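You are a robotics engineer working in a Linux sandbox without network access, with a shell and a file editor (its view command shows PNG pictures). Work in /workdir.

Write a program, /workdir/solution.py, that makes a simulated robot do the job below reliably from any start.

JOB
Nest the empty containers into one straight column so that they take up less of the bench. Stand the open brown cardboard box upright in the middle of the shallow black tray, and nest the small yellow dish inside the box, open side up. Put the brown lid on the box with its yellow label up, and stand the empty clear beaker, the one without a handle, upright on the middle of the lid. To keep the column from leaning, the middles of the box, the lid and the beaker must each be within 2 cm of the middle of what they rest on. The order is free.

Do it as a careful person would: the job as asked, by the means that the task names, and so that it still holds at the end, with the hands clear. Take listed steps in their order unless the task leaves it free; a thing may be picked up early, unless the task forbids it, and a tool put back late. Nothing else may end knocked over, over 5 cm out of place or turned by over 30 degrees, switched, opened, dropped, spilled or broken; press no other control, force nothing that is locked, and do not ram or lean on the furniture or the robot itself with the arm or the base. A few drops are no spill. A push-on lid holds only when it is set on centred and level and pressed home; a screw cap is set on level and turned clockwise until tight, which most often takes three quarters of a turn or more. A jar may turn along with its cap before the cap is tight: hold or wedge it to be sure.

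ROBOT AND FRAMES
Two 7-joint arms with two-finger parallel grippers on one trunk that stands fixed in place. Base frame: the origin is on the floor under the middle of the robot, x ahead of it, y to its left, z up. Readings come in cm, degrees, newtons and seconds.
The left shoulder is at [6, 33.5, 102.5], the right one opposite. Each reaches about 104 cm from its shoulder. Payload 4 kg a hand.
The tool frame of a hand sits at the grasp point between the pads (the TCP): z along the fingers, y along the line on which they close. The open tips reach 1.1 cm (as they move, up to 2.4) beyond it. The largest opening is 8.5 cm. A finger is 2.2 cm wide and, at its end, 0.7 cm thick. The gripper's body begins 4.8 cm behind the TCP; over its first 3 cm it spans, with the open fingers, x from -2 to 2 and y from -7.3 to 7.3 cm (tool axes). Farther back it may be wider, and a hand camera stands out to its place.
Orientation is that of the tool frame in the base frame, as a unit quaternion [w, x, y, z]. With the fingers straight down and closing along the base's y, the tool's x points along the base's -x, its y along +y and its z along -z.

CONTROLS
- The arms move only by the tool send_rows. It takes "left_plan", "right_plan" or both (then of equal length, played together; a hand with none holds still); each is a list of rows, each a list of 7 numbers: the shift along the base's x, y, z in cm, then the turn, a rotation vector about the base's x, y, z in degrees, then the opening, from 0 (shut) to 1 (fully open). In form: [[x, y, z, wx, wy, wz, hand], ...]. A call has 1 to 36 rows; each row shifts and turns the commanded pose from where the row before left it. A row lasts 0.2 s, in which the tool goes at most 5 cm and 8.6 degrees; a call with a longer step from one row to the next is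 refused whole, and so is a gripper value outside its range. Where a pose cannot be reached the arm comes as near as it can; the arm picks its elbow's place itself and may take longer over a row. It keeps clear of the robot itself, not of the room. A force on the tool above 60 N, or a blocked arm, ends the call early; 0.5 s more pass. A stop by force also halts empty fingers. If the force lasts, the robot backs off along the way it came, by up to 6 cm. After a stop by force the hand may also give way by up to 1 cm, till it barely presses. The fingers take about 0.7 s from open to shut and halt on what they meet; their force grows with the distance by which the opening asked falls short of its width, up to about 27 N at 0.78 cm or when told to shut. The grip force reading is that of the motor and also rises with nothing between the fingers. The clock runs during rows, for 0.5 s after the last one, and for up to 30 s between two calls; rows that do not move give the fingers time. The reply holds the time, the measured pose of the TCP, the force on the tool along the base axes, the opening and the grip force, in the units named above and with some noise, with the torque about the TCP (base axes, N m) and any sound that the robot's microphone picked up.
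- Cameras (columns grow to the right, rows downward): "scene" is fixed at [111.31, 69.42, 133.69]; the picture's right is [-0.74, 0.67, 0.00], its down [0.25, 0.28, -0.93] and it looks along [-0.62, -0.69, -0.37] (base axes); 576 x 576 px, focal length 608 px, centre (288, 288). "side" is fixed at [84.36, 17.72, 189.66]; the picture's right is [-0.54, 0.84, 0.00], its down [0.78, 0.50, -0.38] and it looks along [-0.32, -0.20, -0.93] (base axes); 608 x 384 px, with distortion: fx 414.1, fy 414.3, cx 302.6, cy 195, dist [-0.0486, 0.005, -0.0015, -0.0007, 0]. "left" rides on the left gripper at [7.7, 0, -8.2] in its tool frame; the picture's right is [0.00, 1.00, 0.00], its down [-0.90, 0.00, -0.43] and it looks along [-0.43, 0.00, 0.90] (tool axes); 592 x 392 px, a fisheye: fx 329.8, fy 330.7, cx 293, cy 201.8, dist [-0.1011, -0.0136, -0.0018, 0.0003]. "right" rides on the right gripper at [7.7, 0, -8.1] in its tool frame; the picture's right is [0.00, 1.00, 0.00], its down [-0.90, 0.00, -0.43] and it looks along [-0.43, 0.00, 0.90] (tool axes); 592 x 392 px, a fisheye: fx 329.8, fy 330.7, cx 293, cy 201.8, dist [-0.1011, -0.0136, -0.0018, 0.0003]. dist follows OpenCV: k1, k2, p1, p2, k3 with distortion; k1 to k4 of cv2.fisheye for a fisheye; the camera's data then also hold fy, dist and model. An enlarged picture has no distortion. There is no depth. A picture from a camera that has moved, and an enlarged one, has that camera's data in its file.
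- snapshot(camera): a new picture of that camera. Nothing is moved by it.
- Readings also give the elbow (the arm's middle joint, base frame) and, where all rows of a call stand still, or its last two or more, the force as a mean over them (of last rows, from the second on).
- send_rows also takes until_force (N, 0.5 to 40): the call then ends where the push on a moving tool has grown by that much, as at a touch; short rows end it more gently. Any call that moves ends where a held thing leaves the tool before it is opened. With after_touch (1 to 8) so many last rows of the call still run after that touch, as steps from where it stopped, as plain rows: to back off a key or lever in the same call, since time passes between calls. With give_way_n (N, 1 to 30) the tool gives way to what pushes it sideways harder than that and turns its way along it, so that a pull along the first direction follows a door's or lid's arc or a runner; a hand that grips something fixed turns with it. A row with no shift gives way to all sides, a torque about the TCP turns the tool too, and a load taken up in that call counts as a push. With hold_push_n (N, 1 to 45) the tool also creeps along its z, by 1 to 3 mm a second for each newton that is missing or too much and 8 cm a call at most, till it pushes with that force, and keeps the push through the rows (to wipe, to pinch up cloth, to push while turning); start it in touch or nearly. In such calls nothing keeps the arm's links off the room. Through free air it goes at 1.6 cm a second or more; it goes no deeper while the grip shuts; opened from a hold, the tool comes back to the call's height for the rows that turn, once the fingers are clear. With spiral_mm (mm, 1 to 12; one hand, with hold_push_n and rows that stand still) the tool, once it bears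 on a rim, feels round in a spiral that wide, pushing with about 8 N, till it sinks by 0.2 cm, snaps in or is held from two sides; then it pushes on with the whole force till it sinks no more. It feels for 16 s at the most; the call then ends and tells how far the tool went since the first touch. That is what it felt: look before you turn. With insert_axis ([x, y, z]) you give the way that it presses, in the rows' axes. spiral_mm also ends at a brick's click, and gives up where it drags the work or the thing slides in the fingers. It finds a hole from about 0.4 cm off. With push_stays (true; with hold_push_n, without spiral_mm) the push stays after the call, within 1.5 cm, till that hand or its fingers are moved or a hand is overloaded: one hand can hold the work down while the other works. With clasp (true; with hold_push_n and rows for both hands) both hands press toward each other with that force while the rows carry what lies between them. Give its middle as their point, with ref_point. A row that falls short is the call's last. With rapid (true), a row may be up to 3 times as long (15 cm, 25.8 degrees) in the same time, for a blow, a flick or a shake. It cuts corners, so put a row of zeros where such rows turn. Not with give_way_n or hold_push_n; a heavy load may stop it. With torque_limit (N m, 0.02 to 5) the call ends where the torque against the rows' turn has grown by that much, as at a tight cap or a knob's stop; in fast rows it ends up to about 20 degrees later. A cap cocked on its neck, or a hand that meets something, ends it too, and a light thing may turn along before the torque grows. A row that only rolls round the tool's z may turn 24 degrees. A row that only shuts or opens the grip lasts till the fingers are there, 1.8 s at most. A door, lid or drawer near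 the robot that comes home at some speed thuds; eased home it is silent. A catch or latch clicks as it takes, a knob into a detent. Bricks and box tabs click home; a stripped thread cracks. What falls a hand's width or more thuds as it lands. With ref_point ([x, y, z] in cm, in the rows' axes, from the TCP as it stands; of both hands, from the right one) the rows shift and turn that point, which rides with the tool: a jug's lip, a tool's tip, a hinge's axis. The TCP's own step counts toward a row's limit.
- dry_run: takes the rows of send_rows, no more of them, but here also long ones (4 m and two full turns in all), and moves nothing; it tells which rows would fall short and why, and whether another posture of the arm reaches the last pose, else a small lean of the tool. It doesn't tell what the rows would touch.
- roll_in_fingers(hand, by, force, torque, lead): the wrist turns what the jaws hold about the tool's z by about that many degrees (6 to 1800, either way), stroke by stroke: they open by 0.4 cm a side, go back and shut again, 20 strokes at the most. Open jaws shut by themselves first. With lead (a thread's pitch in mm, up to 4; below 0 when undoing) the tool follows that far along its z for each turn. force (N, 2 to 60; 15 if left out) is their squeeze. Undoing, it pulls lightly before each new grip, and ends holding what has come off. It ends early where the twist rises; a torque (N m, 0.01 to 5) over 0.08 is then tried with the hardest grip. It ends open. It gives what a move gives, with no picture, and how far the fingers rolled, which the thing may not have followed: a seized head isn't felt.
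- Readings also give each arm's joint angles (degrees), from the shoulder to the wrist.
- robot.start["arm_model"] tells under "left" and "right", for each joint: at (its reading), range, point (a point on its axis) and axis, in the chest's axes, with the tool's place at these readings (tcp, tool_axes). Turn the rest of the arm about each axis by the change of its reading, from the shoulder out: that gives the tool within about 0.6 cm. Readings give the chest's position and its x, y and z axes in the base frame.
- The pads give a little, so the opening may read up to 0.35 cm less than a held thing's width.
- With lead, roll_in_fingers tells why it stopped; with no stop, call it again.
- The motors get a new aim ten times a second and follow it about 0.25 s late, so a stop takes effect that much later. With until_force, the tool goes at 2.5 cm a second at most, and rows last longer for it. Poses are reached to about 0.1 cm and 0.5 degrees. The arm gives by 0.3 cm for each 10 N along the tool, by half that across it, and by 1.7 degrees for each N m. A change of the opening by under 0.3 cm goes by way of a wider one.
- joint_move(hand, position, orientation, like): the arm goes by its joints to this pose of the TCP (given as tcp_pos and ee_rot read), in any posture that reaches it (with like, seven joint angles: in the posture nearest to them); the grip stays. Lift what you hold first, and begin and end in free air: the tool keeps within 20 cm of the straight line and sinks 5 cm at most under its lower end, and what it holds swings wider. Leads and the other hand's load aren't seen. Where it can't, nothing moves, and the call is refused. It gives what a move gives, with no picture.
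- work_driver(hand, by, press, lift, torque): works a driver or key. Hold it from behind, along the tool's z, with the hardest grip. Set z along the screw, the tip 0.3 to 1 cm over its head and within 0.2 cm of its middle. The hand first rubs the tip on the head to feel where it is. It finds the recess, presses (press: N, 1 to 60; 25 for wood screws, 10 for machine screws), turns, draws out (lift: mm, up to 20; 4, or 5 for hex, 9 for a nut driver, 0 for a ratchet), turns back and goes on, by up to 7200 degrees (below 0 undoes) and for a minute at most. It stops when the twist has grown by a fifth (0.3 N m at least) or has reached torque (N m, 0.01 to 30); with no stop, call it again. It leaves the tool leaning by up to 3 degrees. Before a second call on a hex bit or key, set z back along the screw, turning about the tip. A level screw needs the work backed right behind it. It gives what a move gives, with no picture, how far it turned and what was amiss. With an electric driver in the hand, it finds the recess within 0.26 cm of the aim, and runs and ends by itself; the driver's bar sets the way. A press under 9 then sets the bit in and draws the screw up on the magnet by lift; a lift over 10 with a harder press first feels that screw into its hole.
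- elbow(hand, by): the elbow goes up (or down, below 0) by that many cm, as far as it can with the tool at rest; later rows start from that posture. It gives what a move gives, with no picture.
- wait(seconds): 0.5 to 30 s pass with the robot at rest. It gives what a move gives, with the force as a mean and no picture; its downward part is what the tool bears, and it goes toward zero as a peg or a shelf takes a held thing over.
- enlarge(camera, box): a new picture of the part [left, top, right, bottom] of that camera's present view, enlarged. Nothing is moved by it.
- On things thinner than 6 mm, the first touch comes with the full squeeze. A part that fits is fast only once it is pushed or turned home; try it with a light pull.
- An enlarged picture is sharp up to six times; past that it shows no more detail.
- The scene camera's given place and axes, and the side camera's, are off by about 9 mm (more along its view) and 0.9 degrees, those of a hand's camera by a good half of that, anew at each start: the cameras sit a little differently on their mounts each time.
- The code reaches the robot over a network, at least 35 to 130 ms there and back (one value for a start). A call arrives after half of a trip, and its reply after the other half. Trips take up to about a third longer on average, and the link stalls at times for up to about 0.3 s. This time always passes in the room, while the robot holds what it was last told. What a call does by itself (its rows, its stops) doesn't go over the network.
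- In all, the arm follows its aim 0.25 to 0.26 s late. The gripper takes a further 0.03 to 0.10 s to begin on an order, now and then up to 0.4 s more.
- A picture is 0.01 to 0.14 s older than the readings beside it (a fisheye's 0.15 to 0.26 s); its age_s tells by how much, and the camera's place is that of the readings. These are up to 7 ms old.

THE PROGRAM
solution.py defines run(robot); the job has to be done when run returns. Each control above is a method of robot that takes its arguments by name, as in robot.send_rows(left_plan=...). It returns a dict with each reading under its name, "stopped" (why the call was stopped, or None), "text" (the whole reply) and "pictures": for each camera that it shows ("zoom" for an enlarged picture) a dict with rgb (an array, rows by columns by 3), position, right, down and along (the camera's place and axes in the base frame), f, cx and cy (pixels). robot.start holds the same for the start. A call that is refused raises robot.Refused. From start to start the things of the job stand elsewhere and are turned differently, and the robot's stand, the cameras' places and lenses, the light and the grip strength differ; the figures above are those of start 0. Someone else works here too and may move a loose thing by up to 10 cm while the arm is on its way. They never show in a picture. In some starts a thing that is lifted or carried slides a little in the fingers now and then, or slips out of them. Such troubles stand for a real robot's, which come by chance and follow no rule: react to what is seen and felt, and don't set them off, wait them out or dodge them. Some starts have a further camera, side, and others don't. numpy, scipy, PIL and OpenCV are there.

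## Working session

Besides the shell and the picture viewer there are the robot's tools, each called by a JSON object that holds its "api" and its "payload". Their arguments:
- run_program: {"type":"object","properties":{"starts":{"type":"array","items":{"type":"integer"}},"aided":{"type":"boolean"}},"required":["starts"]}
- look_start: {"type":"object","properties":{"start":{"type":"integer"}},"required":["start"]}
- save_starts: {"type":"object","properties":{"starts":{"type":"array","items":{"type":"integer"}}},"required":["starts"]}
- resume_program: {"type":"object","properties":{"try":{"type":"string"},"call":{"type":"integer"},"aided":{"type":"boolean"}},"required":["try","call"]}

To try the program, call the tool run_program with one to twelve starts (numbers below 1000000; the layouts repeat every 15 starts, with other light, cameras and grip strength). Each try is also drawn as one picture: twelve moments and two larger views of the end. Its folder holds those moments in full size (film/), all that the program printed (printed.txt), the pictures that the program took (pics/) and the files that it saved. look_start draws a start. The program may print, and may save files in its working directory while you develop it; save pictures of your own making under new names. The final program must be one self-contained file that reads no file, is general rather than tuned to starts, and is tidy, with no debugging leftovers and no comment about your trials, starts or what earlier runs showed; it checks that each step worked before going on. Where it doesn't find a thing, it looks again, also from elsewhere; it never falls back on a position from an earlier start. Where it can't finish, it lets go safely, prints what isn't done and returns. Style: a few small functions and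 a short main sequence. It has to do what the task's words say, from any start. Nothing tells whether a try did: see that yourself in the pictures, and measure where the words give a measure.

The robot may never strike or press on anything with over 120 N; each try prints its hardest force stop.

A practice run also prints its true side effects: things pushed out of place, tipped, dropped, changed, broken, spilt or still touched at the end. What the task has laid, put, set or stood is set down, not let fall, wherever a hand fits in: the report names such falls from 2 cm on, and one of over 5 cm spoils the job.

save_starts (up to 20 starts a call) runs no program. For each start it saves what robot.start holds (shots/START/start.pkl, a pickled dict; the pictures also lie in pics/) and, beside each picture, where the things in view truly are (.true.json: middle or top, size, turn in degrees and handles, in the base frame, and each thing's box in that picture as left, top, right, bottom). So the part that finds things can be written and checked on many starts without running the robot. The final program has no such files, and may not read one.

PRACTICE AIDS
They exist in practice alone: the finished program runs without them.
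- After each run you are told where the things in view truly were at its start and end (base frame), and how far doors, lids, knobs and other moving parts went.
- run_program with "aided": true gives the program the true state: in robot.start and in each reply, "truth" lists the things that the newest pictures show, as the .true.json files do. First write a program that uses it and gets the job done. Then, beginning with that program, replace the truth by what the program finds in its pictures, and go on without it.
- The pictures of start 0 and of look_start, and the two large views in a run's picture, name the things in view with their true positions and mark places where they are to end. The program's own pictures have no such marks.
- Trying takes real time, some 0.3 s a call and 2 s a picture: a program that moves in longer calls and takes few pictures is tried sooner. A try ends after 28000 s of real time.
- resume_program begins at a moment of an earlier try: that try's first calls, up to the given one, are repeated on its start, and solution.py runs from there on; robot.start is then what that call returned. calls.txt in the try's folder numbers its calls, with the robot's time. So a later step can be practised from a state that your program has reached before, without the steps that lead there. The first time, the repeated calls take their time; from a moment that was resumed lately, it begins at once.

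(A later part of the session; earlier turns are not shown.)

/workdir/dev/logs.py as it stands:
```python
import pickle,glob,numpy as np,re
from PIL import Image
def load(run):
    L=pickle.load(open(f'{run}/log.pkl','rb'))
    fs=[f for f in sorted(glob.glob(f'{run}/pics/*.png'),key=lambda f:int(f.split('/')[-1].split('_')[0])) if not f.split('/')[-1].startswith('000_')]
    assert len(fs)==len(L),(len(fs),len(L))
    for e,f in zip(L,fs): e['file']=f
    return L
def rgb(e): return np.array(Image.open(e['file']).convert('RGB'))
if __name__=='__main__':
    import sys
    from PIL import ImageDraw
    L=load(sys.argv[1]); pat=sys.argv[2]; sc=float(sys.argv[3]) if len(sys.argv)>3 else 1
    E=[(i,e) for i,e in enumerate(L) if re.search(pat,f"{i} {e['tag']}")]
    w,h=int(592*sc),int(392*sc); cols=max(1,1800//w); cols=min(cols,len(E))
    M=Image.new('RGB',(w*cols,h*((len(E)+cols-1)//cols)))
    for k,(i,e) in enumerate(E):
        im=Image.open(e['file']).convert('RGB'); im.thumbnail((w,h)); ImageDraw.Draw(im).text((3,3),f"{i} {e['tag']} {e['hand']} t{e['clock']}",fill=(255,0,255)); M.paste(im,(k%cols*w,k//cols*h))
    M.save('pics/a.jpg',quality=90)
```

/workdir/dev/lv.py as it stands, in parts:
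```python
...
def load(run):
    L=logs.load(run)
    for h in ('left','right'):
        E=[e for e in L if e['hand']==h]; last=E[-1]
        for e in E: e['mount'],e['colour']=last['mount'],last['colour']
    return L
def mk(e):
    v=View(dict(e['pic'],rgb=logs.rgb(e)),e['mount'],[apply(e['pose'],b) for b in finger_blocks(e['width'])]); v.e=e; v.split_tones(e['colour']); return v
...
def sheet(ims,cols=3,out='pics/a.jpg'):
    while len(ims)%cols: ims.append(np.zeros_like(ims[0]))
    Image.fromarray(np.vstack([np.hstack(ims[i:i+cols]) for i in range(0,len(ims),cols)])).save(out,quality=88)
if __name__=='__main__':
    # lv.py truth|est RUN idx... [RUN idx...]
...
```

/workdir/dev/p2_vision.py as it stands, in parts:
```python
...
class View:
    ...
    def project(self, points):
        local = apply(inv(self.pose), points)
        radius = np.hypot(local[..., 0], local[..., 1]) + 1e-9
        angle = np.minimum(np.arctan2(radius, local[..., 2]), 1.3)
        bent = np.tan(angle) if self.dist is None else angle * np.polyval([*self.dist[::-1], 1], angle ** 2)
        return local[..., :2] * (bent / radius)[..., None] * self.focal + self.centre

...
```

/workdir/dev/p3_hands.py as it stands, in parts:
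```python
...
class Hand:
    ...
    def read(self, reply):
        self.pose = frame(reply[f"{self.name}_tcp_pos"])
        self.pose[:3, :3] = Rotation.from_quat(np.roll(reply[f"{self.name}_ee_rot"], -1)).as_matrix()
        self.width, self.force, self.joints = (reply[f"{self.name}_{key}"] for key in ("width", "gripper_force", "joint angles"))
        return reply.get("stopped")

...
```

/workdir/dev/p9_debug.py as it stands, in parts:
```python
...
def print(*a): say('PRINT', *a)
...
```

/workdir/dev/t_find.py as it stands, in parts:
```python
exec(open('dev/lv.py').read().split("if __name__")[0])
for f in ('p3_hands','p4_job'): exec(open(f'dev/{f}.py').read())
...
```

{"api": "run_program", "payload": {"starts": [0,1,8,10], "aided": true}}

```text
start 0: the program ran to its end; ended at 229 s after 152 calls; force stops 0; side effects: none; picture: runs/021_start0/film.png
truly, at the start (base frame, cm): repair job box middle [54.8, -22.4, 87.9], turned 0.0 degrees; antistatic tray top [67.0, 0.0, 86.3], turned 0.0 degrees; scrap dish middle [53.1, 25.0, 87.1], turned 57.0 degrees; repair job box top [54.8, -22.4, 86.2], turned 0.0 degrees; job box lid middle [67.0, -35.0, 86.8], turned 0.0 degrees; lab beaker middle [61.8, 42.1, 90.7], turned -17.0 degrees; antistatic tray middle [67.0, 0.0, 87.1], turned 0.0 degrees; job label middle [67.0, -35.0, 87.6], turned 0.0 degrees
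truly, at the end (base frame, cm): repair job box middle [66.9, -0.1, 88.3], turned 0.0 degrees; antistatic tray top [67.0, 0.0, 86.3], turned 0.0 degrees; scrap dish middle [66.6, 0.7, 87.7], turned 0.0 degrees; repair job box top [66.9, -0.1, 86.6], turned 0.0 degrees; job box lid middle [66.7, -8.0, 88.1], turned -1.0 degrees; lab beaker middle [61.8, 42.1, 90.7], turned -17.0 degrees; fine screwdriver middle [77.1, -47.6, 86.5], turned 92.0 degrees; fine screwdriver middle [78.8, -48.0, 86.5], turned 90.0 degrees; antistatic brush middle [79.0, 52.0, 86.8], turned 0.0 degrees; fine screwdriver middle [80.5, -48.4, 86.5], turned 88.0 degrees; supply lead plug middle [83.8, 30.0, 86.3], turned -90.0 degrees; job label middle [66.7, -8.3, 88.9], turned -1.0 degrees; solder reel middle [84.2, -50.5, 87.3], turned -90.0 degrees; cleaning cloth middle [61.9, 66.8, 86.1]; green test board middle [88.5, -43.5, 86.5], turned -86.0 degrees; blue audio board middle [83.5, 58.2, 86.5], turned -98.0 degrees
truly, parts that move: reset lever turns from 0 (shut) to 22 (open) degrees: -0 at the start, -0 to -0 on the way, -0 at the end; fan push switch slides from 0 (shut) to 3 (open) mm: -0 at the start, -0 to -0 on the way, -0 at the end; disc hub turns from 0 (shut) to 360 (open) degrees: -0 at the start, -0 to -0 on the way, -0 at the end; fan rotor turns from 0 (shut) to 360 (open) degrees: 0 at the start, 0 to 0 on the way, 0 at the end
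t110 DROP box [-2.6 -4.8  3.8]
t113    lies (array([-2.6, -4.8,  4.1]), 0)
t155 DROP dish [-0.2  1.7  5.5]
t158    lies (array([-0.3,  0.7,  1.7]), 0)
t158 the dish slipped out of the fingers
t203 DROP lid [-0.2 -7.5  6. ]
t206    lies (array([-0.2, -8. ,  2.1]), 20)
t206 the lid slipped out of the fingers
t223 there is no way to grip the lid
placed ['box', 'dish'] bo BO bo di DI di li bo LI li di  pics 42 t 229 cpu 29

start 1: the program ran to its end; ended at 663 s after 406 calls; force stops 0; side effects: beaker tipped; picture: runs/021_start1/film.png
truly, at the start (base frame, cm): repair job box middle [53.5, -12.6, 87.9], turned 0.0 degrees; antistatic tray top [62.0, 0.0, 86.3], turned 0.0 degrees; scrap dish middle [60.9, 32.5, 87.1], turned 3.0 degrees; repair job box top [53.5, -12.6, 86.2], turned 0.0 degrees; job box lid middle [62.0, -35.0, 86.8], turned 0.0 degrees; lab beaker middle [62.8, 42.2, 90.7], turned 24.0 degrees; job label middle [62.0, -35.0, 87.6], turned 0.0 degrees; antistatic tray middle [62.0, 0.0, 87.1], turned 0.0 degrees; supply lead plug middle [78.8, 30.0, 86.3], turned -90.0 degrees
truly, at the end (base frame, cm): repair job box middle [62.1, -1.2, 88.3], turned -9.0 degrees; antistatic tray top [62.0, -0.3, 86.3], turned -1.0 degrees; scrap dish middle [61.3, -0.7, 87.7], turned 173.0 degrees; repair job box top [62.1, -1.2, 86.6], turned -9.0 degrees; job box lid middle [62.1, -1.2, 89.6], turned -9.0 degrees; lab beaker middle [80.0, 23.7, 89.8], turned 61.0 degrees; fine screwdriver middle [72.1, -47.6, 86.5], turned 92.0 degrees; fine screwdriver middle [73.8, -48.0, 86.5], turned 90.0 degrees; antistatic brush middle [74.0, 52.0, 86.8], turned 0.0 degrees; fine screwdriver middle [75.5, -48.4, 86.5], turned 88.0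 degrees; supply lead plug middle [78.8, 30.0, 86.3], turned -90.0 degrees; solder reel middle [79.2, -50.5, 87.3], turned -90.0 degrees; green test board middle [83.5, -43.5, 86.5], turned -86.0 degrees; supply lead middle [86.7, 39.9, 86.3]; blue audio board middle [78.5, 58.2, 86.5], turned -98.0 degrees; cleaning cloth middle [56.9, 66.8, 86.1]
truly, parts that move: disc hub turns from 0 (shut) to 360 (open) degrees: -0 at the start, -0 to -0 on the way, -0 at the end; fan push switch slides from 0 (shut) to 3 (open) mm: -0 at the start, -0 to -0 on the way, -0 at the end; reset lever turns from 0 (shut) to 22 (open) degrees: -0 at the start, -0 to -0 on the way, -0 at the end; fan rotor turns from 0 (shut) to 360 (open) degrees: 0 at the start, 0 to 0 on the way, 0 at the end; lens sled slides from 0 (shut) to 11 (open) mm: 0 at the start, 0 to 0 on the way, 0 at the end; voltage dial turns from 0 (shut) to 240 (open) degrees: 0 at the start, 0 to 0 on the way, 0 at the end
t108 DROP box [-2.8 -4.1  3.9]
t111    lies (array([-2.8, -4.1,  4.1]), 0)
t155 the dish slipped out of the fingers
t239 DROP lid [ 0.  -5.6  5.9]
t242    lies (array([ 0. , -6.5,  2.8]), 34)
t242 the lid slipped out of the fingers
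t339 DROP beaker [0.3 9.2 6.1]
t341    lies (array([18. , 23.8,  3.8]), 89)
t341 the beaker slipped out of the fingers
t653 the beaker is not to be seen
placed [] bo BO bo di DI di bo DI di li LI li di LI li be BE be  pics 117 t 663 cpu 71

start 8: the program ran to its end; ended at 477 s after 312 calls; force stops 0; side effects: none; picture: runs/021_start8/film.png
truly, at the start (base frame, cm): repair job box middle [58.5, -18.4, 87.9], turned 0.0 degrees; antistatic tray top [62.0, -5.0, 86.3], turned 0.0 degrees; scrap dish middle [55.6, 13.1, 87.1], turned 52.0 degrees; repair job box top [58.5, -18.4, 86.2], turned 0.0 degrees; job box lid middle [62.0, -40.0, 86.8], turned 0.0 degrees; lab beaker middle [69.9, 37.9, 90.7], turned 14.0 degrees; antistatic tray middle [62.0, -5.0, 87.1], turned 0.0 degrees; job label middle [62.0, -40.0, 87.6], turned 0.0 degrees; supply lead plug middle [78.8, 25.0, 86.3], turned -90.0 degrees
truly, at the end (base frame, cm): repair job box middle [62.0, -5.7, 88.3], turned 1.0 degrees; antistatic tray top [61.9, -5.7, 86.3], turned 0.0 degrees; scrap dish middle [62.7, -5.8, 87.7], turned 1.0 degrees; repair job box top [62.0, -5.7, 86.6], turned 1.0 degrees; job box lid middle [61.9, -5.7, 89.6], turned 1.0 degrees; lab beaker middle [61.8, -5.5, 95.2], turned -41.0 degrees; antistatic brush middle [74.0, 47.0, 86.8], turned 0.0 degrees; fine screwdriver middle [72.1, -52.6, 86.5], turned 92.0 degrees; fine screwdriver middle [73.8, -53.0, 86.5], turned 90.0 degrees; cleaning cloth middle [56.9, 61.8, 86.1]; fine screwdriver middle [75.5, -53.4, 86.5], turned 88.0 degrees; supply lead plug middle [78.8, 25.0, 86.3], turned -90.0 degrees; blue audio board middle [78.5, 53.2, 86.5], turned -98.0 degrees; solder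 reel middle [79.2, -55.5, 87.3], turned -90.0 degrees; green test board middle [83.5, -48.5, 86.5], turned -86.0 degrees; supply lead middle [86.7, 34.9, 86.3]
truly, parts that move: disc hub turns from 0 (shut) to 360 (open) degrees: -0 at the start, -0 to -0 on the way, -0 at the end; fan push switch slides from 0 (shut) to 3 (open) mm: -0 at the start, -0 to -0 on the way, -0 at the end; reset lever turns from 0 (shut) to 22 (open) degrees: -0 at the start, -0 to -0 on the way, -0 at the end; lens sled slides from 0 (shut) to 11 (open) mm: 0 at the start, 0 to 0 on the way, 0 at the end; fan rotor turns from 0 (shut) to 360 (open) degrees: 0 at the start, 0 to 0 on the way, 0 at the end; ultrasonic bath power switch turns from -12 (shut) to 12 (open) degrees: -12 at the start, -12 to -12 on the way, -12 at the end; voltage dial turns from 0 (shut) to 240 (open) degrees: 0 at the start, 0 to 0 on the way, 0 at the end; output button slides from 0 (shut) to 2 (open) mm: -0 at the start, -0 to -0 on the way, -0 at the end
t109 DROP box [-1.8 -6.8  4. ]
t111    lies (array([-1.6, -7.7,  3.2]), 26)
t111 the box slipped out of the fingers
t183 DROP dish [-2.4  4.   6.1]
t186    lies (array([-2.8,  9.5,  1. ]), 0)
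t186 the dish slipped out of the fingers
t264 DROP lid [ 0.  -1.8  5.5]
t266    lies (array([ 0.1, -1.9,  3.9]), 15)
t266 the lid slipped out of the fingers
t294 aside lid
t394 DROP beaker [0.8 3.9 6.1]
t397    lies (array([0.7, 3.7, 9. ]), 2)
t400 the lid is not where it was
t401 aside beaker
placed ['box', 'dish', 'lid', 'beaker'] bo BO bo tr BO bo di DI di DI di li LI li LI li di LI li be BE be li BE be  pics 81 t 477 cpu 46

start 10: the program ran to its end; ended at 714 s after 450 calls; force stops 0; side effects: beaker tipped; beaker was dropped, not set down; picture: runs/021_start10/film.png
truly, at the start (base frame, cm): repair job box middle [61.2, -12.2, 87.9], turned 0.0 degrees; antistatic tray top [62.0, 0.0, 86.3], turned 0.0 degrees; scrap dish middle [65.8, 21.2, 87.1], turned -75.0 degrees; repair job box top [61.2, -12.2, 86.2], turned 0.0 degrees; job box lid middle [62.0, -35.0, 86.8], turned 0.0 degrees; lab beaker middle [68.7, 44.9, 90.7], turned 163.0 degrees; job label middle [62.0, -35.0, 87.6], turned 0.0 degrees; antistatic tray middle [62.0, 0.0, 87.1], turned 0.0 degrees; fine screwdriver middle [72.1, -47.6, 86.5], turned 92.0 degrees; fine screwdriver middle [73.8, -48.0, 86.5], turned 90.0 degrees; fine screwdriver middle [75.5, -48.4, 86.5], turned 88.0 degrees; card loader board middle [84.0, -16.3, 88.2], turned -88.0 degrees
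truly, at the end (base frame, cm): repair job box middle [62.2, -0.2, 88.3], turned 0.0 degrees; antistatic tray top [62.0, 0.0, 86.3], turned 0.0 degrees; scrap dish middle [63.0, -0.3, 87.7], turned -180.0 degrees; repair job box top [62.2, -0.2, 86.6], turned 0.0 degrees; job box lid middle [62.3, -0.1, 89.6], turned 0.0 degrees; lab beaker middle [68.8, 17.1, 89.3], turned 179.0 degrees; fine screwdriver middle [72.1, -47.6, 86.5], turned 92.0 degrees; fine screwdriver middle [73.8, -48.0, 86.5], turned 90.0 degrees; antistatic brush middle [74.0, 52.0, 86.8], turned 0.0 degrees; fine screwdriver middle [75.5, -48.4, 86.5], turned 88.0 degrees; supply lead plug middle [78.8, 30.0, 86.3], turned -90.0 degrees; solder reel middle [79.2, -50.5, 87.3], turned -90.0 degrees; green test board middle [83.5, -43.5, 86.5], turned -86.0 degrees; supply lead middle [86.7, 39.9, 86.3]; blue audio board middle [78.5, 58.2, 86.5], turned -98.0 degrees; cleaning cloth middle [56.9, 66.8, 86.1]
truly, parts that move: fan push switch slides from 0 (shut) to 3 (open) mm: -0 at the start, -0 to -0 on the way, -0 at the end; reset lever turns from 0 (shut) to 22 (open) degrees: -0 at the start, -0 to -0 on the way, -0 at the end; disc hub turns from 0 (shut) to 360 (open) degrees: -0 at the start, -0 to -0 on the way, -0 at the end; fan rotor turns from 0 (shut) to 360 (open) degrees: 0 at the start, 0 to 0 on the way, 0 at the end; ultrasonic bath power switch turns from -12 (shut) to 12 (open) degrees: -12 at the start, -12 to -12 on the way, -12 at the end; lens sled slides from 0 (shut) to 11 (open) mm: 0 at the start, 0 to 0 on the way, 0 at the end; voltage dial turns from 0 (shut) to 240 (open) degrees: 0 at the start, 0 to 0 on the way, 0 at the end
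t110 DROP box [-0.6 -7.5  3.9]
t113    lies (array([-0.5, -8.4,  3.1]), 22)
t113 the box slipped out of the fingers
t136 the box is not where it was
t206 DROP dish [0.1 5.7 6. ]
t209    lies (array([-0.6,  9.6,  1.1]), 0)
t209 the dish slipped out of the fingers
t288 DROP lid [ 0.2 -9.1  6. ]
t290    lies (array([ 0.2, -9.3,  1.9]), 17)
t290 the lid slipped out of the fingers
t384 DROP beaker [1.3 7.5 6.3]
t387    lies (array([ 5.9, 17.1,  3.4]), 89)
t387 the beaker slipped out of the fingers
t704 the beaker is not to be seen
placed [] bo BO bo tr BO bo BO bo di DI di DI di li LI li di LI li be BE be  pics 130 t 714 cpu 74
```

```bash
cd /workdir && python3 - <<'E'
exec(open('dev/lv.py').read().split("if __name__")[0])
ims=[]
for run in ('runs/021_start1','runs/021_start10'):
    L=load(run); k=max(i for i,e in enumerate(L) if e['tag']=='scene'); n=0
    print(run,k,len(L),[t for t in L[-20]['truth']+L[-12]['truth'] if t['name']=='lab beaker'][:1])
    for i in range(k+1,k+22):
        e=L[i]; t=[t for t in e['truth'] if t['name']=='lab beaker']
        if not t: continue
        v=mk(e); c=v.project(np.array([t[0]['centre']]))[0].astype(int)
        if not (60<c[0]<530 and 30<c[1]<330) or n>=8: continue
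        n+=1; r=75; im=cv2.copyMakeBorder(logs.rgb(e),200,200,200,200,0)
        im=cv2.resize(im[c[1]+200-r:c[1]+200+r,c[0]+200-r:c[0]+200+r],(400,400),interpolation=cv2.INTER_CUBIC)
        cv2.putText(im,f"{i}",(3,14),0,0.5,(255,255,255)); ims.append(im)
sheet(ims,4)
E
```

```text
runs/021_start1 55 117 [{'name': 'lab beaker', 'centre': [80.0, 23.7, 89.8], 'size': [7.5, 7.1, 9.5], 'yaw': 61.0, 'tilt': 89, 'foot_top_z': [85.1, 94.5]}]
runs/021_start10 68 130 [{'name': 'lab beaker', 'centre': [68.8, 17.1, 89.3], 'size': [7.5, 7.1, 9.5], 'yaw': 179.0, 'tilt': 89, 'foot_top_z': [84.4, 94.3]}]
```

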